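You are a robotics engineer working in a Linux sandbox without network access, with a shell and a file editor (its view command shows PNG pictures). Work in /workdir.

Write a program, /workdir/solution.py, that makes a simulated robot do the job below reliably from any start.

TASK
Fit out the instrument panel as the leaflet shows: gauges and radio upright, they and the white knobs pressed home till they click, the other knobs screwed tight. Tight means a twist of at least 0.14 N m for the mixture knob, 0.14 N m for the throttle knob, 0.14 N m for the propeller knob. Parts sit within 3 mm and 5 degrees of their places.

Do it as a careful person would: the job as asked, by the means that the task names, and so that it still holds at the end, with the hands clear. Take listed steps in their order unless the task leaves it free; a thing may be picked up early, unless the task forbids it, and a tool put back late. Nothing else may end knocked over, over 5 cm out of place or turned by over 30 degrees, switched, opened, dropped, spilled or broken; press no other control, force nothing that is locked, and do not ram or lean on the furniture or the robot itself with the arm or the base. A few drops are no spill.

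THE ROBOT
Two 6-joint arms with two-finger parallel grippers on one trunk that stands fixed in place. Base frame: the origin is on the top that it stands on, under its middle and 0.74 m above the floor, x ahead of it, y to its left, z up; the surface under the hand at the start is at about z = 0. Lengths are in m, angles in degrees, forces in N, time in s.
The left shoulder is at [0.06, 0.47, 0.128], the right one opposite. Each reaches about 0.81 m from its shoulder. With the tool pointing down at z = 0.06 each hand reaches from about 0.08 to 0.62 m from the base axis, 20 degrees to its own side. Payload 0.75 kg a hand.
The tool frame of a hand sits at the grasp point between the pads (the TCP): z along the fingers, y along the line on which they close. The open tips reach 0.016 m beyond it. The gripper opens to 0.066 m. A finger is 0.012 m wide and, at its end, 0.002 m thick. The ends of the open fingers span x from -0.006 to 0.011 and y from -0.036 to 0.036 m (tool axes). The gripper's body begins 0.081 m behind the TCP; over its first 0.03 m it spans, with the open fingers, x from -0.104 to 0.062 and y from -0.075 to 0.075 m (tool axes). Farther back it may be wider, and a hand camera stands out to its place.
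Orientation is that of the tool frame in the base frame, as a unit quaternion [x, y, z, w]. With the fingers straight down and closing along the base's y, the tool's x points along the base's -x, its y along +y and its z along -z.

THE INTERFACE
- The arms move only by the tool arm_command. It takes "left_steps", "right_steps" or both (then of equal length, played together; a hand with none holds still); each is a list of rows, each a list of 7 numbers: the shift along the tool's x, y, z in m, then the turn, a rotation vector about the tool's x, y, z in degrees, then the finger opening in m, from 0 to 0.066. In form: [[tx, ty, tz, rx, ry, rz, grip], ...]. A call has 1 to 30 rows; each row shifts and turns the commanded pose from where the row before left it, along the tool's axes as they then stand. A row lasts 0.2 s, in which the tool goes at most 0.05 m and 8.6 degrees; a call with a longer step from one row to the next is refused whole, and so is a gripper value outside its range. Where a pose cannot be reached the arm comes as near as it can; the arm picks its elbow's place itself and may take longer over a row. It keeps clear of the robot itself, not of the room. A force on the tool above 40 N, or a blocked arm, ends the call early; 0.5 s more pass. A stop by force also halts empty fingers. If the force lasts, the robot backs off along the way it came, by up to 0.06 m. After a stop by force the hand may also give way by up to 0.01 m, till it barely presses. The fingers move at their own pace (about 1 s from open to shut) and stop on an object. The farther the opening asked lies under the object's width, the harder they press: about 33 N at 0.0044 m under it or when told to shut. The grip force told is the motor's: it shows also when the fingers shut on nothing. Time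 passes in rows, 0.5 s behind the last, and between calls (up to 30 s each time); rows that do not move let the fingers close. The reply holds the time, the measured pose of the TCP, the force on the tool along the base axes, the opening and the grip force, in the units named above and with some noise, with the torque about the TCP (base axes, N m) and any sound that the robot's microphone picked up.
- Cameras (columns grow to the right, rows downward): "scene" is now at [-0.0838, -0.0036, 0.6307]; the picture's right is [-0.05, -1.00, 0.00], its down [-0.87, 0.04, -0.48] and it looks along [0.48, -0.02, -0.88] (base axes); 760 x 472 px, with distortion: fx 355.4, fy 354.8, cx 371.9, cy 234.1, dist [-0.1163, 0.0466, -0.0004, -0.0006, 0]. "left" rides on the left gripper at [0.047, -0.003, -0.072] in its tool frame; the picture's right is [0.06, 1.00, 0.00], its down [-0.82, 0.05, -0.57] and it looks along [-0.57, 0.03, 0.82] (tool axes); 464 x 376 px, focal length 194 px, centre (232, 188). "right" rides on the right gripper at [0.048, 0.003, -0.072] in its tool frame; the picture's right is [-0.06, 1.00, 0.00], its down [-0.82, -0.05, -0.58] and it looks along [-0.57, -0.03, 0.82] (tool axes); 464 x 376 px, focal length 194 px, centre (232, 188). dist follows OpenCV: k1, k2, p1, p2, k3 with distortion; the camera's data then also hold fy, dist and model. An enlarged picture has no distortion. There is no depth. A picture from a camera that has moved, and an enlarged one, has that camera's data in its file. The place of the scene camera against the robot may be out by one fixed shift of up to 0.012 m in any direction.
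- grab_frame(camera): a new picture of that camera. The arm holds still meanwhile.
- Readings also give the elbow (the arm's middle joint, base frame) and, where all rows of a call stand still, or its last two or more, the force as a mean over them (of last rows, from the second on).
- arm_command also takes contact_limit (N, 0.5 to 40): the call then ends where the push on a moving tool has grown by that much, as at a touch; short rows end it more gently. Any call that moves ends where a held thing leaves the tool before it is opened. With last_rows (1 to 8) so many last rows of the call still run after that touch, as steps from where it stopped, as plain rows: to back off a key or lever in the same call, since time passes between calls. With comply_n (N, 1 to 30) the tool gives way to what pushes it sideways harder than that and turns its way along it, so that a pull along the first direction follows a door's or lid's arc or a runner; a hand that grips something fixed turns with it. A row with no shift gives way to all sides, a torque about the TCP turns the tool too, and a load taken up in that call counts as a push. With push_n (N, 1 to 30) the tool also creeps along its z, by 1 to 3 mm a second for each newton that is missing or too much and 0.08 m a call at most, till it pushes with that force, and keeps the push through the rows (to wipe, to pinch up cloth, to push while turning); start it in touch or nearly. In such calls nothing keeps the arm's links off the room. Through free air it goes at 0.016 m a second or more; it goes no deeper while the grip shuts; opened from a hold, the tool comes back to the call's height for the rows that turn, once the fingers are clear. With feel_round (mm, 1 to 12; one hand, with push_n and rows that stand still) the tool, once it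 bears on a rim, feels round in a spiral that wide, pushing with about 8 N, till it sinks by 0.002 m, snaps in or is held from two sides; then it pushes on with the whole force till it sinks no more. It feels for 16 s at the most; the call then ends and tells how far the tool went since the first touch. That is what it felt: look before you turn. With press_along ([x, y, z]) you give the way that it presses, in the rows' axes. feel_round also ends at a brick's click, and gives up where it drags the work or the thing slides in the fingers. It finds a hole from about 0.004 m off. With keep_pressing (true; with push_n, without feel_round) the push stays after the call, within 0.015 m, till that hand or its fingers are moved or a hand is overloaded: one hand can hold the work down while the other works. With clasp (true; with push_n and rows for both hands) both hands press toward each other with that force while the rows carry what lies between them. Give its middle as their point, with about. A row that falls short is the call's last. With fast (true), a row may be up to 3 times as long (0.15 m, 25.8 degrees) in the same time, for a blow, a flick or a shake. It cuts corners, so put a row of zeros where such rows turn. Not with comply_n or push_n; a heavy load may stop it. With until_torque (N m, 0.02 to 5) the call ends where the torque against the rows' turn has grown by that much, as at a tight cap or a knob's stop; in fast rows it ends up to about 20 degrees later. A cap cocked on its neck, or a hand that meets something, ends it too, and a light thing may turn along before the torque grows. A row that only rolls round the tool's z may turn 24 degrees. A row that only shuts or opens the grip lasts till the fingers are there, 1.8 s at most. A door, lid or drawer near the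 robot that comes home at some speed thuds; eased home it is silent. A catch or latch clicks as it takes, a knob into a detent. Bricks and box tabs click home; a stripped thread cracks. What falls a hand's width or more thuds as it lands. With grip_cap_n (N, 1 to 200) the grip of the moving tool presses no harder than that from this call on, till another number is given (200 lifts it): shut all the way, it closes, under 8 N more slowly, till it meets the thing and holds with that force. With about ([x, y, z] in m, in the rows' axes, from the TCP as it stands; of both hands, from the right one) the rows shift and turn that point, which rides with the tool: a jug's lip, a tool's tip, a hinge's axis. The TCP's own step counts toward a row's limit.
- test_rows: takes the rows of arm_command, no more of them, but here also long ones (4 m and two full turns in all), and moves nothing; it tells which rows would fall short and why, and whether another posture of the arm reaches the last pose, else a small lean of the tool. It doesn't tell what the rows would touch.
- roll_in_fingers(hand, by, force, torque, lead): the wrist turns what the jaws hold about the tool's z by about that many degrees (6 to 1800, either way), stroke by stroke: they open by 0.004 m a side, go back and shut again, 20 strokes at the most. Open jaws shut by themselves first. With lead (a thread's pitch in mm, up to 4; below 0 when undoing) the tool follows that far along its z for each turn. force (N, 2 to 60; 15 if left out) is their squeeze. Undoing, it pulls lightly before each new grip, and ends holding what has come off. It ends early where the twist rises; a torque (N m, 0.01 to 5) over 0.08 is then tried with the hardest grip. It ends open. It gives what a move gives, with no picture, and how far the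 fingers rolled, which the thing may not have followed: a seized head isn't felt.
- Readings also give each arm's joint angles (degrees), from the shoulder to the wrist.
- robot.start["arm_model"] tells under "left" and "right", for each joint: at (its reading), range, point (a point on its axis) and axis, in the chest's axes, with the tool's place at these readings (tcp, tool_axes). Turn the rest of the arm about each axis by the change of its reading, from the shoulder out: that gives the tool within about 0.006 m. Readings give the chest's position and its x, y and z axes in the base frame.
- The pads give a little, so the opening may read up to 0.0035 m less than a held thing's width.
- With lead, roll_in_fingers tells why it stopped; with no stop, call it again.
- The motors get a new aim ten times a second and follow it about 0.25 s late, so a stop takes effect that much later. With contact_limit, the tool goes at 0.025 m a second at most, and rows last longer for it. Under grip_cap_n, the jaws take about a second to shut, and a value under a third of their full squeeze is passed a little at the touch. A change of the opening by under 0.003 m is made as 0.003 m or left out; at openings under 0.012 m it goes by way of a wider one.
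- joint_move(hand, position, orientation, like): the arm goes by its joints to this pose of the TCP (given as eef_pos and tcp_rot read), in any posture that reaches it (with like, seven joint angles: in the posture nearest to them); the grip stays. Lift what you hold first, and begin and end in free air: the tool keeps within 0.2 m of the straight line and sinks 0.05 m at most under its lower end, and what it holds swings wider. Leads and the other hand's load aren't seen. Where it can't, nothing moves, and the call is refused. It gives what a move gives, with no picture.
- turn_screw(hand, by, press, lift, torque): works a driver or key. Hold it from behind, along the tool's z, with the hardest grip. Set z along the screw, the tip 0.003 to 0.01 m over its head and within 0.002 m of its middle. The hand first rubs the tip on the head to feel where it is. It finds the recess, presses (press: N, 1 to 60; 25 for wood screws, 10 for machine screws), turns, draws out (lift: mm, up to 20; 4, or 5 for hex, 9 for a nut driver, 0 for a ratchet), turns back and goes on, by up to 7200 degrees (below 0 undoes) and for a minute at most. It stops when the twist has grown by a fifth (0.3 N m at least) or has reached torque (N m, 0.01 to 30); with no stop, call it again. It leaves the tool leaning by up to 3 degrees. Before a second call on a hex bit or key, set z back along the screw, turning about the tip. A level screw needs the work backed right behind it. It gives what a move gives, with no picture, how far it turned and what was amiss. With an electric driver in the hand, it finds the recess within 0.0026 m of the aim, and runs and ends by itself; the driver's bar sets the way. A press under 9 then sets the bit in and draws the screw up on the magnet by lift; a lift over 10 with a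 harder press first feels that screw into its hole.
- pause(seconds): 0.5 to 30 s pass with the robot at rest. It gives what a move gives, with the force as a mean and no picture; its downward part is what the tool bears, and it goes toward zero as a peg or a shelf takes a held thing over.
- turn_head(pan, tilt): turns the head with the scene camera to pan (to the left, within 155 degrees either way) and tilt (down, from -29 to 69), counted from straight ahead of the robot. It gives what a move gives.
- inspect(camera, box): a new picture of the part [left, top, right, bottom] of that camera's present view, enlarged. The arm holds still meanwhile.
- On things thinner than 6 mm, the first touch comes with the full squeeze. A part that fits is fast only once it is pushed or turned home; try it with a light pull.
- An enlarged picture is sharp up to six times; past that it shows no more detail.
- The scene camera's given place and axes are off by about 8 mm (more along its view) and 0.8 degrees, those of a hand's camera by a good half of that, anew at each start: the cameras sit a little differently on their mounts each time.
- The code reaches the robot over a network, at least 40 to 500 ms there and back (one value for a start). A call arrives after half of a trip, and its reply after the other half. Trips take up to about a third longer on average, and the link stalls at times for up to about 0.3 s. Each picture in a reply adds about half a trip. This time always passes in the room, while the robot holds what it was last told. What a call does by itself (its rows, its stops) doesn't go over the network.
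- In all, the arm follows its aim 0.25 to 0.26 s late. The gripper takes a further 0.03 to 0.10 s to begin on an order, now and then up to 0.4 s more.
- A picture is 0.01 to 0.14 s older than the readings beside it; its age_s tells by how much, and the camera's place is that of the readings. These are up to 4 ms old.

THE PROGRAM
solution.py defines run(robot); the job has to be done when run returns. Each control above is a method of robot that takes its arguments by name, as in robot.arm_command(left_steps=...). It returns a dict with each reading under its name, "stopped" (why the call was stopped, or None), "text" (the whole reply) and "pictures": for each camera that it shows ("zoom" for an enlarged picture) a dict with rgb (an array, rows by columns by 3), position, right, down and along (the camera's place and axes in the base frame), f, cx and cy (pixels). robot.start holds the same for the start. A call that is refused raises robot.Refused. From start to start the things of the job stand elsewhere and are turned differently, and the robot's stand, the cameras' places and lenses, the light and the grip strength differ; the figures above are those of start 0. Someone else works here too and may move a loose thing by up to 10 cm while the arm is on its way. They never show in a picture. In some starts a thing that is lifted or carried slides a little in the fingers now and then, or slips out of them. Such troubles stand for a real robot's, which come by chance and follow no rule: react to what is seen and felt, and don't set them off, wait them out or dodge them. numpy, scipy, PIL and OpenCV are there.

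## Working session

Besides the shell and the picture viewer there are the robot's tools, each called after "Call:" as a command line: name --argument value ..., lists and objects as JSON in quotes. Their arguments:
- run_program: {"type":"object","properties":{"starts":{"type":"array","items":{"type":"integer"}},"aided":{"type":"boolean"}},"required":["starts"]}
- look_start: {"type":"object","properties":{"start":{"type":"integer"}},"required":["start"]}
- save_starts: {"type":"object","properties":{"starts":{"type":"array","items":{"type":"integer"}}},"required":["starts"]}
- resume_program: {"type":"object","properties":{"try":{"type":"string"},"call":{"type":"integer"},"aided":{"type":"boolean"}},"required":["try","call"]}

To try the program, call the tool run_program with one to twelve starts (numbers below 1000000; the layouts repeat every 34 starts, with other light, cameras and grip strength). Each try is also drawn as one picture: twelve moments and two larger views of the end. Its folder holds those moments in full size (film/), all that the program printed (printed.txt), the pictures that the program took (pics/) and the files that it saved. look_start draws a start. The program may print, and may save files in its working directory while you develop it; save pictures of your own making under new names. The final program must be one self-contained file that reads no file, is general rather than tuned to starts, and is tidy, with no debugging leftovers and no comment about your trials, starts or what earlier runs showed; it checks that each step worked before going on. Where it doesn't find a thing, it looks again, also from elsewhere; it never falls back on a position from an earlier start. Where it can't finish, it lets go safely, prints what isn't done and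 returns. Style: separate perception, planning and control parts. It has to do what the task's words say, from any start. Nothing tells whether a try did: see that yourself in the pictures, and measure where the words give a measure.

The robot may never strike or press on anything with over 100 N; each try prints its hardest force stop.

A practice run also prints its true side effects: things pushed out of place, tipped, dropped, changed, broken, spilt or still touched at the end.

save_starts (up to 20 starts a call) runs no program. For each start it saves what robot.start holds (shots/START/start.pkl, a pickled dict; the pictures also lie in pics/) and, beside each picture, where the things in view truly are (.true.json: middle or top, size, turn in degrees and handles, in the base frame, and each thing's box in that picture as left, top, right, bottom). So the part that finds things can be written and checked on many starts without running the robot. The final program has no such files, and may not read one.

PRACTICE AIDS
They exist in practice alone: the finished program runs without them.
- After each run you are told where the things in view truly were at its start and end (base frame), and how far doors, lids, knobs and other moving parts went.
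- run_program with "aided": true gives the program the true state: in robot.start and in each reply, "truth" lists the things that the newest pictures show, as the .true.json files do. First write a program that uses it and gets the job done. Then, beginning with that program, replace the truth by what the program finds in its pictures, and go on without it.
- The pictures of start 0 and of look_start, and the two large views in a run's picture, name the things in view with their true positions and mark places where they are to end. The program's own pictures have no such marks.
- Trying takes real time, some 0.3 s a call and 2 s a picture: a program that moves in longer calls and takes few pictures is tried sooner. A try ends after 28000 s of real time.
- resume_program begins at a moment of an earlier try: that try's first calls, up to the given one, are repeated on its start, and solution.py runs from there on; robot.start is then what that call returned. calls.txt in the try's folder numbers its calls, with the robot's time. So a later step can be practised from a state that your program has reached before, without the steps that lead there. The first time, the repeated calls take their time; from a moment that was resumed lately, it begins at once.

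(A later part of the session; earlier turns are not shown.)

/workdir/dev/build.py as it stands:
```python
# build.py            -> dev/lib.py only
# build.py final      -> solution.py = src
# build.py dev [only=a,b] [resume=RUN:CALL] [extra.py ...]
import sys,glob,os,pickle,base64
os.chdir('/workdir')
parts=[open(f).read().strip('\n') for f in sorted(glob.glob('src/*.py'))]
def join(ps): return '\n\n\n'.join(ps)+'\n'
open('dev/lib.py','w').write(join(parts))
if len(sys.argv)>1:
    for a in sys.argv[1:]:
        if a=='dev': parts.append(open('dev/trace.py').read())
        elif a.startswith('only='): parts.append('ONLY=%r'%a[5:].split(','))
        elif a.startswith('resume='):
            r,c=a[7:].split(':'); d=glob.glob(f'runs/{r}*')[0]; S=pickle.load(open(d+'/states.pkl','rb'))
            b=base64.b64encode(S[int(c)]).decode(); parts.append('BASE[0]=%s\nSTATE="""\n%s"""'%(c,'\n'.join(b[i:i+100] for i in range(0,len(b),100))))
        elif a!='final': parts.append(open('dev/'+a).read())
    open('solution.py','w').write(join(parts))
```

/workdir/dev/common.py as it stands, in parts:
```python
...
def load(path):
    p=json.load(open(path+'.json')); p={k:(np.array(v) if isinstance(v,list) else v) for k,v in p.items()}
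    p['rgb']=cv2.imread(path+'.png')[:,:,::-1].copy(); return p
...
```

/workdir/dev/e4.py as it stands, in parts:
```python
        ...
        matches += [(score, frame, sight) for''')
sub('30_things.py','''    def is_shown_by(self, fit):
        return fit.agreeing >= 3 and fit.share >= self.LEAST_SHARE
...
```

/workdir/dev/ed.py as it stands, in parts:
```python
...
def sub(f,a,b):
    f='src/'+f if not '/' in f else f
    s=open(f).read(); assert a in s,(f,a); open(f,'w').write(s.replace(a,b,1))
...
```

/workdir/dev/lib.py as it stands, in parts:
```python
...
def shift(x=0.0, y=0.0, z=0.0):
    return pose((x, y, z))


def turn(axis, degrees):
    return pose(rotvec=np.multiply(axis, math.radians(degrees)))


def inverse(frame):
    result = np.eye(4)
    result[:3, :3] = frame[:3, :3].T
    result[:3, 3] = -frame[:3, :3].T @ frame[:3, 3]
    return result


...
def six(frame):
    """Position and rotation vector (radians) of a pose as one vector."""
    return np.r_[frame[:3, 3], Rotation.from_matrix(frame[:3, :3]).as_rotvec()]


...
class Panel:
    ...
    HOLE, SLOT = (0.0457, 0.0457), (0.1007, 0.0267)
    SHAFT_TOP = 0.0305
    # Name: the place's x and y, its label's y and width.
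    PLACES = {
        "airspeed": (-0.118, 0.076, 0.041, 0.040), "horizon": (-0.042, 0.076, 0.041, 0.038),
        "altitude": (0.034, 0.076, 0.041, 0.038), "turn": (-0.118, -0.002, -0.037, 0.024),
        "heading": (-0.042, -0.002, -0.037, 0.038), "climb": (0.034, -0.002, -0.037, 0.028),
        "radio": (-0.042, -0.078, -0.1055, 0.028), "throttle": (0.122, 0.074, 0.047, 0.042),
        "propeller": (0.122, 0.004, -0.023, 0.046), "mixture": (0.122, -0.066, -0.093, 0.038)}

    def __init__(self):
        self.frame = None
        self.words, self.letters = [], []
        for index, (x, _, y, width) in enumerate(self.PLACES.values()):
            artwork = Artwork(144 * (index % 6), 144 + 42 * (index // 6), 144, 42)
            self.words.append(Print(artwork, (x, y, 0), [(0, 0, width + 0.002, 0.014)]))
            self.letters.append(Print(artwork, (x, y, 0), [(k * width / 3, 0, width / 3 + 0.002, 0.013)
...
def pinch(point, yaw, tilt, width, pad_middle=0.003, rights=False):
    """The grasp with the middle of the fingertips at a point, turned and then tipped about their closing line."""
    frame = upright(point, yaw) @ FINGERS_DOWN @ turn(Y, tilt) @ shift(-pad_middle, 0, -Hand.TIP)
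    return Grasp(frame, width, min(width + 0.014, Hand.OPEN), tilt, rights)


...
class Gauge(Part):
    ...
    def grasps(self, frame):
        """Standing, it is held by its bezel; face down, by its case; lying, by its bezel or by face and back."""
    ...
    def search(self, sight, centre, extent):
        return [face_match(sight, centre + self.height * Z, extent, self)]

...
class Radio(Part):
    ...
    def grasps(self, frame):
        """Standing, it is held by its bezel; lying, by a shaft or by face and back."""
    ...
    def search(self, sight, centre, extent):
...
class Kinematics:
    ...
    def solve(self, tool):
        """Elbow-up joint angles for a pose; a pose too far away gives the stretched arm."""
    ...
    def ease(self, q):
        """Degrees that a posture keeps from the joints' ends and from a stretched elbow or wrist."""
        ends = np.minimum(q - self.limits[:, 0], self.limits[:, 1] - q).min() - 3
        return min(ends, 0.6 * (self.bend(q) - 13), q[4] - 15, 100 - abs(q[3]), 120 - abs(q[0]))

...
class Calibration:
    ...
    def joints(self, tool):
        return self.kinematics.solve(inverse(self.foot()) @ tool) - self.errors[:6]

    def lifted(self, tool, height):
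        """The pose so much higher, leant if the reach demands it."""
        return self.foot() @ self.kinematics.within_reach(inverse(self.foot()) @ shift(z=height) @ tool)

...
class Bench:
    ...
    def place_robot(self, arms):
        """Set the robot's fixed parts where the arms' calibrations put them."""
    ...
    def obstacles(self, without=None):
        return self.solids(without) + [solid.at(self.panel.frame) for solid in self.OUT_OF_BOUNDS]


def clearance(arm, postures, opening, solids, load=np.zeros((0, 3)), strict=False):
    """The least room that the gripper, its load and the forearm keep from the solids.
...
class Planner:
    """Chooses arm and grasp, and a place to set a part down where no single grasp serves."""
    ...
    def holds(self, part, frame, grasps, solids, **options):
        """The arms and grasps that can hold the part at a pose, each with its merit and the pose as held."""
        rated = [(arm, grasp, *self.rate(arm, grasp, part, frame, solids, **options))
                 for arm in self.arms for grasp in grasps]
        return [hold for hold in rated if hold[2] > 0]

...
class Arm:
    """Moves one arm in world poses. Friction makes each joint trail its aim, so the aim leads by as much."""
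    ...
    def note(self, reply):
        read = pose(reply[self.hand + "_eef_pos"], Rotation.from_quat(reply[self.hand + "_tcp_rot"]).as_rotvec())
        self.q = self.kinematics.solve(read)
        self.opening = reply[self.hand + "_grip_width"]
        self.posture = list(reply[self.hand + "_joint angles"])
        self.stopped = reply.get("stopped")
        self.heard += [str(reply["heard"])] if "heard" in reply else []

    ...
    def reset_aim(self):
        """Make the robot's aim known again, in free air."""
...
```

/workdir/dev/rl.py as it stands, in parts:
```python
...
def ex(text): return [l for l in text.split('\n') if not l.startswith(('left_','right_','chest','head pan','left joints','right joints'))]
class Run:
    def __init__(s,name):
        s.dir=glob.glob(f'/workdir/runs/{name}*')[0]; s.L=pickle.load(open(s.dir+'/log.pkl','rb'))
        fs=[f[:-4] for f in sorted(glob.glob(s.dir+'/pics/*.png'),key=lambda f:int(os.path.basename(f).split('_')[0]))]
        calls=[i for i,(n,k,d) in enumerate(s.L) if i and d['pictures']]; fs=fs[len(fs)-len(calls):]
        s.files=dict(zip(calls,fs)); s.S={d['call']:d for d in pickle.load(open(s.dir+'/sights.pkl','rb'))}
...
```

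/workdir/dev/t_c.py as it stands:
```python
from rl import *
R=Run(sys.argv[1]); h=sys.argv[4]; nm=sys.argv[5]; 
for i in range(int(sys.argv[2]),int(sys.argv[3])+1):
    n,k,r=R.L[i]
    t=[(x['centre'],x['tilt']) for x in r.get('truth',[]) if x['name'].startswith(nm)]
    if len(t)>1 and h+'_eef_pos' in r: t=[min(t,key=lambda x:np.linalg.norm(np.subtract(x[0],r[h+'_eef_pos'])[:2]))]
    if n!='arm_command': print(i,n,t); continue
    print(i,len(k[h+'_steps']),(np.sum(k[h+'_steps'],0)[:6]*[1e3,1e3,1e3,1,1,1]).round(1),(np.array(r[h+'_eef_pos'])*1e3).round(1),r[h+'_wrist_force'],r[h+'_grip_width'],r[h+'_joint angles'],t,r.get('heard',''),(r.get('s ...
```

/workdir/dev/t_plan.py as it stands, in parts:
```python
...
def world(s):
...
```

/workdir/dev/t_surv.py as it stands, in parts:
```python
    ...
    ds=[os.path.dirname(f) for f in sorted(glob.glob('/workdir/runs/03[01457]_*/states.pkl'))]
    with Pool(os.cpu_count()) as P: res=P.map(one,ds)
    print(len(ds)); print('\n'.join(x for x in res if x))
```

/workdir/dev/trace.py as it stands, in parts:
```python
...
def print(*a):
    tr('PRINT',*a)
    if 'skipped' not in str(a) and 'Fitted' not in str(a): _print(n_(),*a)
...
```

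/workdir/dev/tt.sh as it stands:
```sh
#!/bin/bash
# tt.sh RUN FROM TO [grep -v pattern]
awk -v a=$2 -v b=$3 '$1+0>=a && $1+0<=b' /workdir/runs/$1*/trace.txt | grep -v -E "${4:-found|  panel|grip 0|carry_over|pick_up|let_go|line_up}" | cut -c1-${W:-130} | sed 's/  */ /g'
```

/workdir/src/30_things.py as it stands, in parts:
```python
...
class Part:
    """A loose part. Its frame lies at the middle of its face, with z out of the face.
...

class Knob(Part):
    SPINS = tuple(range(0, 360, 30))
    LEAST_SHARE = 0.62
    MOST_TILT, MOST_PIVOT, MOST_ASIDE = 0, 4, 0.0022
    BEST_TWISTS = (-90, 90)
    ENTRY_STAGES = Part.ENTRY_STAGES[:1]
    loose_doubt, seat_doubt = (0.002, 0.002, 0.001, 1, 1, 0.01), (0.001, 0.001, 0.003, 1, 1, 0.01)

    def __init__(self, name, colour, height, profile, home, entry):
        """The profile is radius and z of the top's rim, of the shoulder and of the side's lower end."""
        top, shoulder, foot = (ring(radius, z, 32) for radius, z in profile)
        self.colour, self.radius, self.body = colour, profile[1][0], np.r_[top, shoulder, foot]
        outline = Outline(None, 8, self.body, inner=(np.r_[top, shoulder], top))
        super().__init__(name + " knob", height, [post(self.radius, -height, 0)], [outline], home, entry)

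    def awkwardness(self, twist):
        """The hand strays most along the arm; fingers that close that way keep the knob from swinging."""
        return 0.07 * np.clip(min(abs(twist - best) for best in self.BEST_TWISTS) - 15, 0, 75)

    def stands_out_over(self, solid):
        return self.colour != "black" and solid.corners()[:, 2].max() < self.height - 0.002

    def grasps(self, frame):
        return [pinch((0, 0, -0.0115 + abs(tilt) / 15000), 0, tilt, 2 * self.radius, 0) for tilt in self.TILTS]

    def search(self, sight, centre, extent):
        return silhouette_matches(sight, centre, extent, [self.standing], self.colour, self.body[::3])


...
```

```bash
cd /workdir/dev; nproc; cat > t_near3.py <<'E'
from t_plan import *
rng=np.random.default_rng(1)
for s,name in((9,'volume'),(31,'propeller')):
    for k in range(30):
        arms,B=world(s); p=[p for p in B.parts if p.name.startswith(name)][0]
        off=rng.normal(0,(.007,.0065)); res=rng.normal(0,(.0047,.0025))
        for a in arms: a.calibration.errors[6:8]=off-res; a.calibration.errors[:6]=rng.normal(0,1.2,6)
        B.place_robot(arms); B.panel.frame=shift(*off)@B.panel.frame
        for q in B.parts:
            if q.frame is not None: q.frame=shift(*off)@q.frame
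        for q in B.parts[:B.parts.index(p)]: q.frame=B.panel.frame@q.home
        pl=Planner(B,arms); solids=B.obstacles(p)
        if pl.holds(p,p.frame,p.grasps(p.frame),solids,least_room=-0.008): continue
        a=arms[1]; print(s,'res',(res*1000).round(),a.calibration.errors[:6].round(1))
        for tilt in (24,35,45,55):
            g=pinch((0,0,-0.0115+tilt/15000),0,tilt,2*p.radius,0); best=[]
            for spin in range(0,360,10):
                tool=p.frame@turn(Z,spin)@g.frame; Q=[a.calibration.joints(t) for t in (tool,a.calibration.lifted(tool,0.06))]
                e=min(map(a.kinematics.ease,Q))
                best.append((round(1000*clearance(a,Q,g.opening,solids,strict=True),1),round(1000*clearance(a,Q,g.opening,[],strict=True),1),round(e,1),spin))
            print('   ',tilt,[tuple(map(float,b)) for b in sorted(best,reverse=True)[:3]])
E
timeout 500 python3 t_near3.py | head -60
```

```text
2
9 res [7. 0.] [-0.4 -0.1 -1.7 -0.  -2.   1.7]
    24 [(-79.4, -79.4, 20.4, 100.0), (-82.3, -82.3, 24.1, 90.0), (-85.5, -85.5, 7.6, 130.0)]
    35 [(-19.9, -19.9, 20.3, 100.0), (-25.8, -25.8, 25.4, 90.0), (-32.7, -32.7, 15.2, 110.0)]
    45 [(-10.6, -10.6, 20.2, 100.0), (-16.9, -16.9, 25.9, 90.0), (-23.4, -23.4, 14.6, 110.0)]
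    55 [(-31.8, -31.8, 26.5, 70.0), (-31.8, -31.8, 25.8, 80.0), (-31.8, -31.8, 25.4, 90.0)]
```

```bash
cd /workdir/dev; python3 - <<'E'
from ed import *
sub('30_things.py','''class Knob(Part):
''','''class Knob(Part):
    TILTS = Part.TILTS + (42,)
''')
E
python3 build.py dev; sed -i 's/with Pool(os.cpu_count()) as P: res=P.map(one,ds)/res=[print(d.split("\/")[-1],one(d)[len(d.split("\/")[-1]):],flush=True) or "" for d in ds]/' t_surv.py; (OMP_NUM_THREADS=1 OPENBLAS_NUM_THREADS=1 nohup python3 t_surv.py > ../tmp/surv.txt 2>&1 &) ; sleep 100; cat ../tmp/surv.txt
```

```text
030_start17  horizon gauge:none->none
030_start20  tuning knob:none->none propeller knob:none->none
030_start4 
```

Call:
run_program --starts '[145,179,213,247,167,163,156,175]' --aided true

```text
start 145: the program ran to its end; ended at 1076 s after 735 calls; force stops 2, the hardest at 40 N; side effects: none; picture: runs/038_start145/film.png
truly, at the start (base frame, m): airspeed gauge middle [0.266, 0.384, 0.017], turned -149.0 degrees; horizon gauge middle [0.117, 0.18, 0.023], turned -62.0 degrees; altitude gauge middle [0.474, -0.049, 0.02], turned -115.0 degrees; turn gauge middle [0.497, 0.283, 0.018], turned 96.0 degrees; heading gauge middle [0.129, 0.298, 0.021], turned 87.0 degrees; climb gauge middle [0.219, 0.186, 0.015], turned -76.0 degrees; radio module middle [0.516, -0.335, 0.016], turned -178.0 degrees; radio knob middle [0.054, -0.232, 0.007], turned 97.0 degrees; radio knob middle [0.036, -0.354, 0.007], turned 44.0 degrees; mixture knob middle [0.083, -0.028, 0.01], turned 92.0 degrees; throttle knob middle [0.242, -0.354, 0.01], turned -39.0 degrees; propeller knob middle [0.187, -0.372, 0.01], turned -78.0 degrees; leaflet middle [0.658, -0.031, 0.133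], turned -90.0 degrees
truly, at the end (base frame, m): airspeed gauge middle [0.366, 0.068, 0.047], turned -90.0 degrees; horizon gauge middle [0.366, -0.008, 0.041], turned -90.0 degrees; altitude gauge middle [0.366, -0.084, 0.044], turned -90.0 degrees; turn gauge middle [0.288, 0.068, 0.045], turned -90.0 degrees; heading gauge middle [0.288, -0.008, 0.042], turned -90.0 degrees; climb gauge middle [0.288, -0.084, 0.048], turned -90.0 degrees; radio module middle [0.212, -0.008, 0.049], turned -90.0 degrees; radio knob middle [0.212, 0.032, 0.07], turned 154.0 degrees; radio knob middle [0.036, -0.354, 0.007], turned 44.0 degrees; mixture knob middle [0.224, -0.172, 0.084], turned 116.0 degrees; throttle knob middle [0.364, -0.172, 0.084], turned 49.0 degrees; propeller knob middle [0.294, -0.172, 0.084], turned 42.0 degrees
433 Trouble: the fingers do not get round the tuning knob
449 Trouble: the fingers do not get round the tuning knob
465 Trouble: the fingers do not get round the tuning knob
481 Trouble: the fingers do not get round the tuning knob
481 Not done: the tuning knob: the fingers do not get round the tuning knob

start 179: the program ran to its end; ended at 915 s after 723 calls; force stops 0; side effects: none; picture: runs/038_start179/film.png
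truly, at the start (base frame, m): airspeed gauge middle [0.266, 0.384, 0.017], turned -149.0 degrees; horizon gauge middle [0.117, 0.18, 0.023], turned -62.0 degrees; altitude gauge middle [0.474, -0.049, 0.02], turned -115.0 degrees; turn gauge middle [0.497, 0.283, 0.018], turned 96.0 degrees; heading gauge middle [0.129, 0.298, 0.021], turned 87.0 degrees; climb gauge middle [0.219, 0.186, 0.015], turned -76.0 degrees; radio module middle [0.516, -0.335, 0.016], turned -178.0 degrees; radio knob middle [0.054, -0.232, 0.007], turned 97.0 degrees; radio knob middle [0.036, -0.354, 0.007], turned 44.0 degrees; mixture knob middle [0.083, -0.028, 0.01], turned 92.0 degrees; throttle knob middle [0.242, -0.354, 0.01], turned -39.0 degrees; propeller knob middle [0.187, -0.372, 0.01], turned -78.0 degrees; leaflet middle [0.658, -0.031, 0.133], turned -90.0 degrees
truly, at the end (base frame, m): airspeed gauge middle [0.366, 0.068, 0.047], turned -90.0 degrees; horizon gauge middle [0.366, -0.008, 0.041], turned -90.0 degrees; altitude gauge middle [0.366, -0.084, 0.044], turned -90.0 degrees; turn gauge middle [0.288, 0.068, 0.045], turned -90.0 degrees; heading gauge middle [0.288, -0.008, 0.042], turned -90.0 degrees; climb gauge middle [0.288, -0.084, 0.048], turned -90.0 degrees; radio module middle [0.212, -0.008, 0.049], turned -90.0 degrees; radio knob middle [0.212, 0.032, 0.07], turned 153.0 degrees; radio knob middle [0.212, -0.048, 0.07], turned 136.0 degrees; mixture knob middle [0.224, -0.172, 0.084], turned -90.0 degrees; throttle knob middle [0.364, -0.172, 0.084], turned 50.0 degrees; propeller knob middle [0.294, -0.172, 0.084], turned 72.0 degrees

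start 213: the program ran to its end; ended at 1109 s after 721 calls; force stops 3, the hardest at 40 N; side effects: none; picture: runs/038_start213/film.png
truly, at the start (base frame, m): airspeed gauge middle [0.266, 0.384, 0.017], turned -149.0 degrees; horizon gauge middle [0.117, 0.18, 0.023], turned -62.0 degrees; altitude gauge middle [0.474, -0.049, 0.02], turned -115.0 degrees; turn gauge middle [0.497, 0.283, 0.018], turned 96.0 degrees; heading gauge middle [0.129, 0.298, 0.021], turned 87.0 degrees; climb gauge middle [0.219, 0.186, 0.015], turned -76.0 degrees; radio module middle [0.516, -0.335, 0.016], turned -178.0 degrees; radio knob middle [0.054, -0.232, 0.007], turned 97.0 degrees; radio knob middle [0.036, -0.354, 0.007], turned 44.0 degrees; mixture knob middle [0.083, -0.028, 0.01], turned 92.0 degrees; throttle knob middle [0.242, -0.354, 0.01], turned -39.0 degrees; propeller knob middle [0.187, -0.372, 0.01], turned -78.0 degrees; leaflet middle [0.658, -0.031, 0.133], turned -90.0 degrees
truly, at the end (base frame, m): airspeed gauge middle [0.366, 0.068, 0.047], turned -90.0 degrees; horizon gauge middle [0.366, -0.008, 0.041], turned -90.0 degrees; altitude gauge middle [0.366, -0.084, 0.044], turned -90.0 degrees; turn gauge middle [0.288, 0.068, 0.045], turned -90.0 degrees; heading gauge middle [0.288, -0.008, 0.042], turned -90.0 degrees; climb gauge middle [0.288, -0.084, 0.048], turned -90.0 degrees; radio module middle [0.212, -0.008, 0.049], turned -90.0 degrees; radio knob middle [0.212, 0.032, 0.07], turned 154.0 degrees; radio knob middle [0.212, -0.048, 0.07], turned 134.0 degrees; mixture knob middle [0.224, -0.172, 0.084], turned -94.0 degrees; throttle knob middle [0.364, -0.172, 0.084], turned 50.0 degrees; propeller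 knob middle [0.294, -0.172, 0.084], turned 40.0 degrees
44 Trouble: the airspeed gauge is not where the hand expects it

start 247: the program ran to its end; ended at 1081 s after 718 calls; force stops 0; side effects: none; picture: runs/038_start247/film.png
truly, at the start (base frame, m): airspeed gauge middle [0.266, 0.384, 0.017], turned -149.0 degrees; horizon gauge middle [0.117, 0.18, 0.023], turned -62.0 degrees; altitude gauge middle [0.474, -0.049, 0.02], turned -115.0 degrees; turn gauge middle [0.497, 0.283, 0.018], turned 96.0 degrees; heading gauge middle [0.129, 0.298, 0.021], turned 87.0 degrees; climb gauge middle [0.219, 0.186, 0.015], turned -76.0 degrees; radio module middle [0.516, -0.335, 0.016], turned -178.0 degrees; radio knob middle [0.054, -0.232, 0.007], turned 97.0 degrees; radio knob middle [0.036, -0.354, 0.007], turned 44.0 degrees; mixture knob middle [0.083, -0.028, 0.01], turned 92.0 degrees; throttle knob middle [0.242, -0.354, 0.01], turned -39.0 degrees; propeller knob middle [0.187, -0.372, 0.01], turned -78.0 degrees; leaflet middle [0.658, -0.031, 0.133], turned -90.0 degrees
truly, at the end (base frame, m): airspeed gauge middle [0.366, 0.068, 0.047], turned -90.0 degrees; horizon gauge middle [0.366, -0.008, 0.041], turned -90.0 degrees; altitude gauge middle [0.366, -0.084, 0.044], turned -90.0 degrees; turn gauge middle [0.288, 0.068, 0.045], turned -90.0 degrees; heading gauge middle [0.288, -0.008, 0.042], turned -90.0 degrees; climb gauge middle [0.288, -0.084, 0.048], turned -90.0 degrees; radio module middle [0.212, -0.008, 0.049], turned -90.0 degrees; radio knob middle [0.212, -0.048, 0.07], turned 152.0 degrees; radio knob middle [0.212, 0.032, 0.07], turned 106.0 degrees; mixture knob middle [0.224, -0.172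, 0.084], turned 152.0 degrees; throttle knob middle [0.364, -0.172, 0.084], turned 16.0 degrees; propeller knob middle [0.294, -0.172, 0.084], turned 12.0 degrees
44 Trouble: the airspeed gauge is not where the hand expects it

start 167: the program ran to its end; ended at 1047 s after 722 calls; force stops 4, the hardest at 40 N; side effects: none; picture: runs/038_start167/film.png
truly, at the start (base frame, m): airspeed gauge middle [0.353, 0.101, 0.017], turned -114.0 degrees; horizon gauge middle [0.232, 0.087, 0.023], turned 94.0 degrees; altitude gauge middle [0.148, 0.153, 0.02], turned 98.0 degrees; turn gauge middle [0.425, 0.274, 0.018], turned -20.0 degrees; heading gauge middle [0.271, 0.185, 0.021], turned 82.0 degrees; climb gauge middle [0.113, 0.073, 0.015], turned 8.0 degrees; radio module middle [0.381, -0.555, 0.016], turned -14.0 degrees; radio knob middle [0.095, -0.223, 0.007], turned 113.0 degrees; radio knob middle [0.164, -0.364, 0.007], turned -1.0 degrees; mixture knob middle [0.418, -0.374, 0.01], turned -9.0 degrees; throttle knob middle [0.125, -0.092, 0.01], turned -20.0 degrees; propeller knob middle [0.166, -0.546, 0.01], turned -108.0 degrees; leaflet middle [0.587, -0.198, 0.133], turned -87.0 degrees; magnifying glass middle [0.69, 0.38, 0.009], turned -78.0 degrees
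truly, at the end (base frame, m): airspeed gauge middle [0.366, -0.032, 0.047], turned -90.0 degrees; horizon gauge middle [0.366, -0.108, 0.041], turned -90.0 degrees; altitude gauge middle [0.366, -0.184, 0.044], turned -90.0 degrees; turn gauge middle [0.288, -0.032, 0.045], turned -90.0 degrees; heading gauge middle [0.288, -0.108, 0.042], turned -90.0 degrees; climb gauge middle [0.288, -0.184, 0.048], turned -90.0 degrees; radio module middle [0.212, -0.108, 0.049], turned -90.0 degrees; radio knob middle [0.212, -0.068, 0.07], turned 174.0 degrees; radio knob middle [0.212, -0.148, 0.07], turned -62.0 degrees; mixture knob middle [0.224, -0.272, 0.084], turned 51.0 degrees; throttle knob middle [0.364, -0.272, 0.084], turned 100.0 degrees; propeller knob middle [0.294, -0.272, 0.084], turned 43.0 degrees

start 163: the program ran to its end; ended at 963 s after 722 calls; force stops 5, the hardest at 40 N; side effects: none; picture: runs/038_start163/film.png
truly, at the start (base frame, m): airspeed gauge middle [0.217, 0.14, 0.017], turned 15.0 degrees; horizon gauge middle [0.316, 0.144, 0.023], turned -48.0 degrees; altitude gauge middle [0.443, 0.179, 0.02], turned 6.0 degrees; turn gauge middle [0.387, 0.051, 0.018], turned 21.0 degrees; heading gauge middle [0.133, 0.298, 0.021], turned -7.0 degrees; climb gauge middle [0.108, 0.06, 0.015], turned -75.0 degrees; radio module middle [0.128, -0.185, 0.016], turned -63.0 degrees; radio knob middle [0.321, -0.453, 0.007], turned -72.0 degrees; radio knob middle [0.455, -0.453, 0.007], turned -60.0 degrees; mixture knob middle [0.193, -0.538, 0.01], turned -125.0 degrees; throttle knob middle [0.048, -0.337, 0.01], turned 149.0 degrees; propeller knob middle [0.341, -0.376, 0.01], turned -179.0 degrees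; magnifying glass middle [0.69, 0.38, 0.009], turned -78.0 degrees; leaflet middle [0.558, -0.088, 0.133], turned -84.0 degrees
truly, at the end (base frame, m): airspeed gauge middle [0.366, -0.032, 0.047], turned -90.0 degrees; horizon gauge middle [0.366, -0.108, 0.041], turned -90.0 degrees; altitude gauge middle [0.366, -0.184, 0.044], turned -90.0 degrees; turn gauge middle [0.288, -0.032, 0.045], turned -90.0 degrees; heading gauge middle [0.288, -0.108, 0.042], turned -90.0 degrees; climb gauge middle [0.288, -0.184, 0.048], turned -90.0 degrees; radio module middle [0.212, -0.108, 0.049], turned -90.0 degrees; radio knob middle [0.212, -0.068, 0.07], turned -102.0 degrees; radio knob middle [0.212, -0.148, 0.07], turned -90.0 degrees; mixture knob middle [0.224, -0.272, 0.084], turned 82.0 degrees; throttle knob middle [0.364, -0.272, 0.084], turned 119.0 degrees; propeller knob middle [0.294, -0.272, 0.084], turned -149.0 degrees

start 156: the program ran to its end; ended at 1069 s after 665 calls; force stops 5, the hardest at 41 N; side effects: none; picture: runs/038_start156/film.png
truly, at the start (base frame, m): airspeed gauge middle [0.37, 0.259, 0.017], turned -61.0 degrees; horizon gauge middle [0.054, 0.121, 0.023], turned 21.0 degrees; altitude gauge middle [0.17, 0.072, 0.02], turned 148.0 degrees; turn gauge middle [0.374, 0.094, 0.018], turned -168.0 degrees; heading gauge middle [0.14, 0.248, 0.021], turned 44.0 degrees; climb gauge middle [0.45, -0.168, 0.015], turned -168.0 degrees; radio module middle [0.572, -0.389, 0.016], turned -26.0 degrees; radio knob middle [0.437, -0.359, 0.007], turned 4.0 degrees; radio knob middle [0.15, -0.574, 0.007], turned 33.0 degrees; mixture knob middle [0.324, -0.397, 0.01], turned -137.0 degrees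; throttle knob middle [0.227, -0.444, 0.01], turned 107.0 degrees; propeller knob middle [0.169, -0.623, 0.01], turned -135.0 degrees; leaflet middle [0.645, -0.053, 0.133], turned -84.0 degrees
truly, at the end (base frame, m): airspeed gauge middle [0.366, -0.032, 0.047], turned -90.0 degrees; horizon gauge middle [0.366, -0.108, 0.041], turned -90.0 degrees; altitude gauge middle [0.366, -0.184, 0.044], turned -90.0 degrees; turn gauge middle [0.288, -0.032, 0.045], turned -90.0 degrees; heading gauge middle [0.288, -0.108, 0.042], turned -90.0 degrees; climb gauge middle [0.288, -0.184, 0.048], turned -90.0 degrees; radio module middle [0.212, -0.108, 0.049], turned -90.0 degrees; radio knob middle [0.212, -0.068, 0.07], turned -174.0 degrees; radio knob middle [0.212, -0.148, 0.07], turned 152.0 degrees; mixture knob middle [0.224, -0.272, 0.084], turned -22.0 degrees; throttle knob middle [0.364, -0.272, 0.084], turned -163.0 degrees; propeller knob middle [0.294, -0.272, 0.084], turned 46.0 degrees
82 Trouble: the airspeed gauge is not where the hand expects it
99 Trouble: the airspeed gauge lies otherwise than it seemed

start 175: the program ran to its end; ended at 1018 s after 763 calls; force stops 1, the hardest at 40 N; side effects: none; picture: runs/038_start175/film.png
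truly, at the start (base frame, m): airspeed gauge middle [0.463, 0.02, 0.017], turned 7.0 degrees; horizon gauge middle [0.304, 0.523, 0.023], turned -5.0 degrees; altitude gauge middle [0.264, 0.322, 0.02], turned 137.0 degrees; turn gauge middle [0.122, 0.223, 0.018], turned -92.0 degrees; heading gauge middle [0.241, 0.439, 0.021], turned -167.0 degrees; climb gauge middle [0.594, 0.328, 0.015], turned -17.0 degrees; radio module middle [0.163, -0.246, 0.016], turned -129.0 degrees; radio knob middle [0.083, -0.332, 0.007], turned -118.0 degrees; radio knob middle [0.289, -0.242, 0.007], turned 126.0 degrees; mixture knob middle [0.327, -0.359, 0.01], turned -57.0 degrees; throttle knob middle [0.258, -0.332, 0.01], turned 53.0 degrees; propeller knob middle [0.491, -0.146, 0.01], turned -167.0 degrees; leaflet middle [0.636, 0.053, 0.133], turned -86.0 degrees
truly, at the end (base frame, m): airspeed gauge middle [0.366, 0.168, 0.047], turned -90.0 degrees; horizon gauge middle [0.366, 0.092, 0.041], turned -90.0 degrees; altitude gauge middle [0.366, 0.016, 0.044], turned -90.0 degrees; turn gauge middle [0.288, 0.168, 0.045], turned -90.0 degrees; heading gauge middle [0.288, 0.092, 0.042], turned -90.0 degrees; climb gauge middle [0.288, 0.016, 0.048], turned -90.0 degrees; radio module middle [0.212, 0.092, 0.049], turned -90.0 degrees; radio knob middle [0.212, 0.132, 0.07], turned -148.0 degrees; radio knob middle [0.212, 0.052, 0.07], turned 113.0 degrees; mixture knob middle [0.224, -0.072, 0.084], turned 64.0 degrees; throttle knob middle [0.364, -0.072, 0.084], turned -180.0 degrees; propeller knob middle [0.294, -0.072, 0.084], turned -101.0 degrees
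195 Trouble: the fingers do not hold the heading gauge
212 Trouble: the left arm was stopped on its way
596 Trouble: the propeller knob has swung in the fingers
```

```bash
cd /workdir/dev; grep calibrated ../runs/038_start145/trace.txt | cut -c1-200; W=150 ./tt.sh 038_start145 415 450 'zzzz'; python3 t_c.py 038_start145 419 431 right "radio knob" 2>&1 | cut -c1-260; python3 - <<'E'
from rl import *
R=Run('038_start145')
for i in range(419,432):
    n,k,r=R.L[i]; e=ex(r.get('text',''))
    print(i,[x[:200] for x in e if not x.startswith(('time','truth','picture','stopped: None'))][:3])
E
grep -h "LEG tuning\|LEG volume" ../runs/038_start{179,213,247}/trace.txt | cut -c1-140; cat ../tmp/surv.txt | awk 'NF>1'; wc -l ../tmp/surv.txt
```

```text
  17 calibrated left [ 0.2  0.4 -0.3 -1.  -2.2  1.1] [ -6.2 -11.5  -0.6  -1.4  -0.9  -6.4  -2.2  -0.2] [ 0.1  0.3 -0.1] res 0.3
  28 calibrated right [ 0.6  0.6 -0.3 -1.3  2.2  2.2] [ 10.4 -12.1  -1.   -2.4  -7.4  -1.    5.4  -4.3] [ 0.3 -0.2  0.1] res 0.1
 415 panel [0.0 -0.2 0.4 -0.0 0.0 0.0]
 416 measure volume knob 11.1/12.0 (215 20 77.3 y-90 l0.5) moved [0.1 0.1 -0.1 0.4 0.3 -0.0]
 416 seat [0.1 0.1 -0.1 0.4 0.3 0.0]
 416 PRINT Fitted the volume knob
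 416 PART tuning knob call 416 t=517 real 659
 416 LEG tuning knob right tilt 35 w 0.0191 merit 25 (40 -366 14.4 y90 l0.0) -> (80 -280 14.4 y120 l0.0) 
 416 pick_up
 417 travel left (270 500 300.0 y0 l0.0) [-0.0 0.5 -0.5 0.3 0.0 -0.4]
 418 travel right (40 -357 78.4 y90 l35.0) [0.1 -0.3 -1.9 -0.1 0.2 0.0]
 419 measure tuning knob 11.6/12.0 (39 -366 14.0 y90 l0.0) moved [-0.4 -0.3 -0.4 0.0 0.0 0.0]
 421 measure tuning knob 11.2/12.0 (39 -366 14.2 y90 l0.0) moved [0.1 -0.0 0.1 0.0 0.0 -0.0]
 425 settle [1.1 -1.6 53.6 -0.4 0.1 0.7]
 428 settle [10.3 -1.8 84.8 15.3 1.3 0.3]
 428 give_up
 430 grip 0.0335 -> 0.0335
 432 grip 0.0331 -> 0.0335
 433 PRINT Trouble: the fingers do not get round the tuning knob
 433 LEG tuning knob right tilt 35 w 0.0191 merit 21 (39 -366 14.2 y90 l0.0) -> (40 -320 14.4 y90 l0.0) 
 433 pick_up
 434 travel right (39 -357 78.1 y90 l35.0) [0.6 0.3 -1.0 -0.1 0.0 0.1]
 435 measure tuning knob 11.6/12.0 (39 -366 14.2 y90 l0.0) moved [0.1 0.0 0.0 0.0 0.0 -0.0]
 437 measure tuning knob 11.5/12.0 (39 -366 14.2 y90 l0.1) moved [-0.0 -0.2 0.0 0.0 0.0 0.0]
 441 settle [2.4 -1.7 44.0 -0.0 -0.2 0.6]
 444 settle [3.4 -1.2 50.7 8.2 0.9 -1.1]
 444 give_up
 446 grip 0.0335 -> 0.0335
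 448 grip 0.0331 -> 0.0335
 449 PRINT Trouble: the fingers do not get round the tuning knob
 449 LEG tuning knob right tilt 35 w 0.0191 merit 20 (39 -366 14.2 y120 l0.1) -> (40 -320 14.4 y90 l0.0) 
 449 pick_up
 450 travel right (35 -358 78.2 y120 l34.9) [0.8 4.7 1.4 -0.2 -0.4 -0.6]
419 inspect [([0.212, 0.032, 0.07], 0), ([0.036, -0.354, 0.007], 0)]
420 2 [-20.2  -1.5  31.7   0.1  -0.   -0.3] [  24.7 -340.4   71. ] [2.0, 1.7, 7.1] 0.0335 [96.7, -9.2, 0.0, 139.7, 5.9, 81.9, 2.7] [([0.036, -0.354, 0.007], 0)]  
421 inspect [([0.212, 0.032, 0.07], 0), ([0.036, -0.354, 0.007], 0)]
422 6 [-11.6  -1.5  19.3   0.1   0.1   0.2] [  24.7 -340.7   70.8] [1.4, 1.1, 6.3] 0.0335 [96.7, -9.2, 0.0, 139.8, 5.9, 81.9, 2.7] [([0.036, -0.354, 0.007], 0)]  
423 15 [-11.4  -5.5  37.4   0.4  -9.6  -0. ] [  24.8 -340.8   70.7] [1.6, 1.8, 6.3] 0.0335 [96.7, -9.2, 0.0, 139.8, 5.8, 81.9, 2.7] [([0.036, -0.354, 0.007], 0)]  
424 15 [-1.  -6.5 28.6  0.7 -9.7 -0.2] [  25.3 -341.6   70.2] [1.9, 3.3, 4.5] 0.0339 [96.7, -9.2, 0.0, 139.9, 5.7, 81.8, 2.4] [([0.036, -0.354, 0.007], 0)]  
425 15 [ 5.  -6.6 16.7  0.8 -9.8 -0.2] [  26.  -341.7   69.9] [2.3, 1.1, 5.5] 0.0339 [96.7, -9.2, 0.0, 140.0, 5.5, 81.8, 2.3] [([0.036, -0.354, 0.007], 0)]  
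426 15 [ 7.8 -6.3  3.8  0.6 -9.8  0.3] [  26.3 -341.9   69.7] [2.2, 1.5, 5.5] 0.0343 [96.6, -9.1, 0.0, 140.0, 5.5, 81.7, 2.3] [([0.036, -0.354, 0.007], 0)]  
427 15 [ 6.3 -6.1 -9.3  0.3 -9.9 -0.2] [  28.3 -341.7   76.3] [-2.8, 11.5, -1.6] 0.0335 [96.1, -15.0, 0.0, 141.7, 5.2, 80.1, 2.3] [([0.036, -0.354, 0.007], 0)]  
428 16 [  8.2  -6.2 -26.   -0.4  -9.8  -0.8] [  35.6 -341.1  102.3] [-1.9, 7.6, -4.9] 0.0335 [94.0, -26.8, 0.0, 142.5, 4.4, 81.3, 0.7] [([0.036, -0.354, 0.007], 0)]  
429 8 [ -37.4   30.8 -121.9   -2.7   43.2    1.1] [  13.9 -207.5  166.2] [0.1, -15.1, -2.4] 0.0335 [94.2, 20.3, 0.0, 93.4, 9.5, 124.9, 3.3] [([0.036, -0.354, 0.007], 0)]  
430 2 [0. 0. 0. 0. 0. 0.] [  13.8 -206.8  167.5] [0.5, -15.5, -1.9] 0.0335 [94.2, 20.3, 0.0, 93.0, 9.5, 125.2, 3.4] [([0.036, -0.354, 0.007], 0)]  
431 8 [ -78.6   28.6 -130.2   -3.2   40.9    1.1] [  13.8 -206.6  167.2] [0.5, -11.8, 0.1] 0.0335 [94.1, 20.4, 0.0, 93.0, 9.5, 125.3, 3.4] [([0.036, -0.354, 0.007], 0)]  
419 ['7.09 times; it has an f, cx and cy of its own']
420 ["right hand out of reach, approached as far as the arm can: row 1 (row 1: the arm would meet the robot's body; short by 0.016 m and 0.0 degrees)", 'stops so far: 2, the hardest at 40 N']
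421 ['8.36 times; it has an f, cx and cy of its own']
422 ["right hand out of reach, approached as far as the arm can: row 1 (row 1: the arm would meet the robot's body; short by 0.024 m and 1.0 degrees)", 'stops so far: 2, the hardest at 40 N']
423 ["right hand out of reach, approached as far as the arm can: row 1 (row 1: the arm would meet the robot's body; short by 0.003 m and 1.0 degrees)", 'stops so far: 2, the hardest at 40 N']
424 ['stops so far: 2, the hardest at 40 N']
425 ['stops so far: 2, the hardest at 40 N']
426 ['stops so far: 2, the hardest at 40 N']
427 ['stops so far: 2, the hardest at 40 N']
428 ['stops so far: 2, the hardest at 40 N']
429 ['right hand out of reach, approached as far as the arm can: row 8 (row 8: joint 5 at its end (1 is at the shoulder); short by 0.005 m and 1.0 degrees)', 'stops so far: 2, the hardest at 40 N']
430 ['stops so far: 2, the hardest at 40 N']
431 ['right hand out of reach, approached as far as the arm can: row 1 (row 1: joint 5 at its end (1 is at the shoulder); short by 0.02 m and 5.0 degrees)', 'stops so far: 2, the hardest at 40 N']
 357   LEG volume knob right tilt 0 w 0.0191 merit 28 (52 -226 14.3 y90 l0.0) -> (209 38 77.0 y150 l0.0) home
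 390   LEG tuning knob right tilt 35 w 0.0191 merit 25 (34 -349 14.3 y90 l0.0) -> (80 -280 14.4 y120 l0.0) 
 409   LEG tuning knob right tilt 0 w 0.0191 merit 28 (80 -280 14.4 y90 l0.0) -> (209 -42 77.0 y150 l0.0) home
 374   LEG volume knob right tilt 0 w 0.0191 merit 28 (55 -243 14.3 y90 l0.0) -> (216 19 77.0 y150 l0.0) home
 428   LEG tuning knob right tilt 35 w 0.0191 merit 24 (36 -365 14.4 y90 l0.0) -> (80 -280 14.4 y120 l0.0) 
 447   LEG tuning knob right tilt 0 w 0.0191 merit 28 (80 -280 14.4 y90 l0.0) -> (215 -61 77.0 y150 l0.0) home
 319   LEG volume knob right tilt 35 w 0.0191 merit 25 (50 -355 14.3 y90 l0.0) -> (80 -280 14.4 y90 l0.0) 
 337   LEG volume knob right tilt 0 w 0.0191 merit 28 (80 -280 14.4 y90 l0.0) -> (227 31 77.0 y150 l0.0) home
 407   LEG tuning knob right tilt 0 w 0.0191 merit 28 (69 -233 14.3 y90 l0.0) -> (227 -49 77.0 y150 l0.0) home
030_start17  horizon gauge:none->none
030_start20  tuning knob:none->none propeller knob:none->none
030_start9  tuning knob:none->ok
031_start35  tuning knob:none->none
031_start61  mixture knob:ok->none
031_start64  tuning knob:ok->none
031_start65  propeller knob:none->none
031_start88  tuning knob:none->none propeller knob:none->none
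034_start110  mixture knob:ok->none
034_start114  tuning knob:none->none
034_start115  tuning knob:none->none
034_start119  horizon gauge:none->none
035_start124  tuning knob:none->none
035_start133  propeller knob:none->none
037_start145  tuning knob:WRONG->ok propeller knob:none->ok
43 ../tmp/surv.txt
```

```bash
cd /workdir/src; sed -n '/^class Hand/,/^class Panel/p' 30_things.py | head -90; grep -n -A12 "^def pinch" *.py; cd ../dev; python3 - <<'E'
from rl import *
import collections,re
C=collections.Counter(); keys=set()
for d in sorted(glob.glob('/workdir/runs/03[14578]_*')):
    L=pickle.load(open(d+'/log.pkl','rb'))
    for i,(n,k,r) in enumerate(L):
        for l in r.get('text','').split('\n'):
            if 'out of reach' in l:
                why=re.sub(r'[\d.]+','#',l.split('(',1)[1])[:70]; C[why]+=1
                keys|={x for x in r if 'reach' in x or 'short' in x}
                if 'body' in l and '038_start145' not in d: print(d[-14:],i,l[60:190])
print(keys)
for k,v in C.most_common(): print(v,k)
E
```

```text
class Hand:
    """The gripper in its tool frame."""

    TIP = 0.016
    OPEN = 0.066
    # Corners of the finger on the +y side, y counted from its pad.
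    FINGER = np.array([(0.008, 0, TIP), (-0.002, 0, TIP), (0.008, 0.002, TIP), (-0.002, 0.002, TIP),
                       (0.019, 0.006, -0.036), (-0.022, 0.006, -0.036), (0.019, 0.025, -0.036),
                       (-0.018, 0.025, -0.036)])
    ROOT = np.array(list(itertools.product((-0.028, 0.028), (0.006, 0.036), (-0.036, -0.085))))
    BODY = [box(0.075, 0.15, -0.13, -0.081, x=-0.002), box(0.07, 0.05, -0.135, -0.081, x=-0.07),
            box(0.026, 0.026, -0.095, -0.062, x=0.05)]
    TIP_EDGES = np.array([[(0.0154, 0.0179, -0.0196), (0.0084, 0.0025, 0.0152)],
                          [(0.007, 0, 0.0159), (-0.0008, 0, 0.016)],
                          [(-0.0016, 0.0001, 0.0142), (-0.0136, 0.0035, -0.0166)]])

    @staticmethod
    def both_sides(points, opening):
        return [(points + (0, opening / 2, 0)) * (1, side, 1) for side in (-1, 1)]

    @classmethod
    def fingers(cls, opening):
        """The convex pieces that hide things from the hand's camera."""
        root = cls.ROOT * (1, 1, 0) + (0, 0, -0.04)
        return cls.both_sides(cls.FINGER, opening) + cls.both_sides(np.r_[root, root * (0.7, 1, 1.5)], opening)

    @classmethod
    def tips(cls, opening):
        left, right = cls.both_sides(cls.TIP_EDGES, opening)
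        return Edges(BLACK, 25, np.r_[left, right[:, ::-1]])

    @classmethod
    def skin(cls, opening):
        """Points spread over the gripper, for judging its clearance."""
        finger = np.concatenate([cls.FINGER[:4] * (1 - t) + cls.FINGER[4:] * t for t in (0, 0.15, 0.3, 0.5, 0.75, 1)])
        finger = np.r_[finger, (finger[0::2] + finger[1::2]) / 2, cls.ROOT]
        grid = np.array(list(itertools.product((-1, 0, 1), (-1, -0.5, 0, 0.5, 1), (-1, 1))))
        return np.concatenate(cls.both_sides(finger, opening) + [placed(s.frame, grid * s.half) for s in cls.BODY])


@dataclass
class Grasp:
    """A tool pose in a part's frame, the width that the fingers hold there and their opening on the way in."""
    frame: np.ndarray
    width: float
    opening: float
    tilt: float
    rights: bool = False  # It can turn the part a quarter of a turn nearer to standing face up.

    def moved(self, by):
        return replace(self, frame=by @ self.frame)


def pinch(point, yaw, tilt, width, pad_middle=0.003, rights=False):
    """The grasp with the middle of the fingertips at a point, turned and then tipped about their closing line."""
    frame = upright(point, yaw) @ FINGERS_DOWN @ turn(Y, tilt) @ shift(-pad_middle, 0, -Hand.TIP)
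    return Grasp(frame, width, min(width + 0.014, Hand.OPEN), tilt, rights)


def level_doubt(frame, metres, degrees):
    """The doubt about a pose, along its axes, where it can only slide and turn on a level top."""
    up = np.abs(frame[2, :3])
    return np.r_[metres * (1 - up) + 0.001 * up, degrees * up ** 4 + 0.2]


class Part:
    """A loose part. Its frame lies at the middle of its face, with z out of the face.

    Its home is a pose on the panel; entry is how far above that it first meets its hole or shaft.
    """

    TILTS = (0, 12, -12, 24, -24, 35)
    SPINS = (0,)
    FACE_SIZE = None  # The size of the square of artwork by which it is found.
    LEAST_SHARE = 0.4
    # The most that the hand may lean while it fits the part, and that the part may turn in the fingers.
    MOST_TILT, MOST_PIVOT = 35, 12
    MOST_ASIDE = 0.006  # How far aside its face can seem to be while it is in its hole or on its shaft.
    # On its way in: how deep it is lowered, and how deep it must then be seen.
    ENTRY_STAGES = ((0.007, 0.003), (0.012, 0.007))
    loose_doubt = seat_doubt = (0.003, 0.003, 0.003, 3, 3, 3)

    def __init__(self, name, height, shape, features, home, entry):
        self.name, self.height, self.shape, self.features = name, height, shape, features
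        self.home, self.entry = home, entry
        self.standing = shift(z=height)
        self.rests = [self.standing]
        self.frame = None
        self.fast = False  # It has clicked, or is tight.
        self.decoys = []  # Places where it seemed to lie, but the hand did not find it.
30_things.py:152:def pinch(point, yaw, tilt, width, pad_middle=0.003, rights=False):
30_things.py-153-    """The grasp with the middle of the fingertips at a point, turned and then tipped about their closing line."""
30_things.py-154-    frame = upright(point, yaw) @ FINGERS_DOWN @ turn(Y, tilt) @ shift(-pad_middle, 0, -Hand.TIP)
30_things.py-155-    return Grasp(frame, width, min(width + 0.014, Hand.OPEN), tilt, rights)
30_things.py-156-
30_things.py-157-
30_things.py-158-def level_doubt(frame, metres, degrees):
30_things.py-159-    """The doubt about a pose, along its axes, where it can only slide and turn on a level top."""
30_things.py-160-    up = np.abs(frame[2, :3])
30_things.py-161-    return np.r_[metres * (1 - up) + 0.001 * up, degrees * up ** 4 + 0.2]
30_things.py-162-
30_things.py-163-
30_things.py-164-class Part:
s/035_start129 488 ow 2 (row 2: the arm would meet the robot's body; short by 0.007 m and 0.0 degrees)
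s/035_start129 489 ow 2 (row 2: the arm would meet the robot's body; short by 0.003 m and 1.0 degrees)
s/035_start129 491 ow 2 (row 2: the arm would meet the robot's body; short by 0.003 m and 1.0 degrees)
s/035_start129 492 ow 4 (row 4: the arm would meet the robot's body; short by 0.003 m and 1.0 degrees)
{'right hand out of reach, approached as far as the arm can'}
17 row #: the arm would meet the robot's body; short by # m and # degrees
9 row #: joint #, # at its end (# is at the shoulder); short by # m and 
8 row #: the arm is stretched; short by # m and # degrees)
7 row #: joint # at its end (# is at the shoulder); short by # m and # d
```

```bash
cd /workdir/dev; cat > exp_self.py <<'E'
def run(robot):
    import pickle,re
    arm=Arm(robot,'right'); K=arm.kinematics; out=[]
    arm.reset_aim()
    def quat(T): return Rotation.from_matrix(T[:3,:3]).as_quat().tolist()
    def tool_at(bearing,r,z,yaw,tilt):
        T=pinch((r,0,z),yaw,tilt,0).frame
        return shift(*K.shoulder[:2])@turn(Z,bearing)@T
    def row(a,b,g):
        s=six(inverse(a)@b); return [*s[:3].tolist(),*np.degrees(s[3:]).tolist(),g]
    first=True
    for bearing in (100,20,-40):
        for yaw,tilts in ((0,(0,12,24,35,42,50)),(20,(24,35,42)),(-30,(35,)),(180,(0,-12,-24,-35,-42)),(90,(0,)),(60,(0,24))):
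            if bearing!=100 and yaw not in (0,180): continue
            for tilt in tilts:
                if bearing!=100 and abs(tilt) not in (0,24,35): continue
                H=tool_at(bearing,0.22,0.15,yaw,tilt); q=K.solve(H)
                if K.ease(q)<-2: print(bearing,yaw,tilt,'no hover',q.round()); continue
                like=[q[0],q[1],0,q[2],q[3],q[4],q[5]]
                try: arm.note(robot.joint_move(hand='right',position=H[:3,3].tolist(),orientation=quat(H),like=[float(v) for v in like]))
                except robot.Refused as e: print('refused',bearing,yaw,tilt,str(e)[:100]); continue
                res=[]
                for z,g in ((0.005,0.034),(0.03,0.034),(0.065,0.034),(0.005,0.066)):
                    rs=0.22-0.004*np.arange(30); P=[H]+[tool_at(bearing,r,z,yaw,tilt) for r in rs]
                    t=robot.test_rows(right_steps=[row(a,b,g) for a,b in zip(P,P[1:])])['text']
                    if first: print(t[:700]); first=False
                    m=re.search(r'row (\d+)[^\n]{0,120}',t)
                    out.append(dict(bearing=bearing,yaw=yaw,tilt=tilt,z=z,g=g,text=t,P=P))
                    res.append((round(rs[int(m[1])-1],3) if m else None, 'body' if 'body' in t else 'joint' if 'joint' in t else ''))
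                print(bearing,yaw,tilt,*['%s%s'%x for x in res])
    pickle.dump(out,open('self.pkl','wb'))
E
python3 build.py exp_self.py
```

```text
(no output)
```

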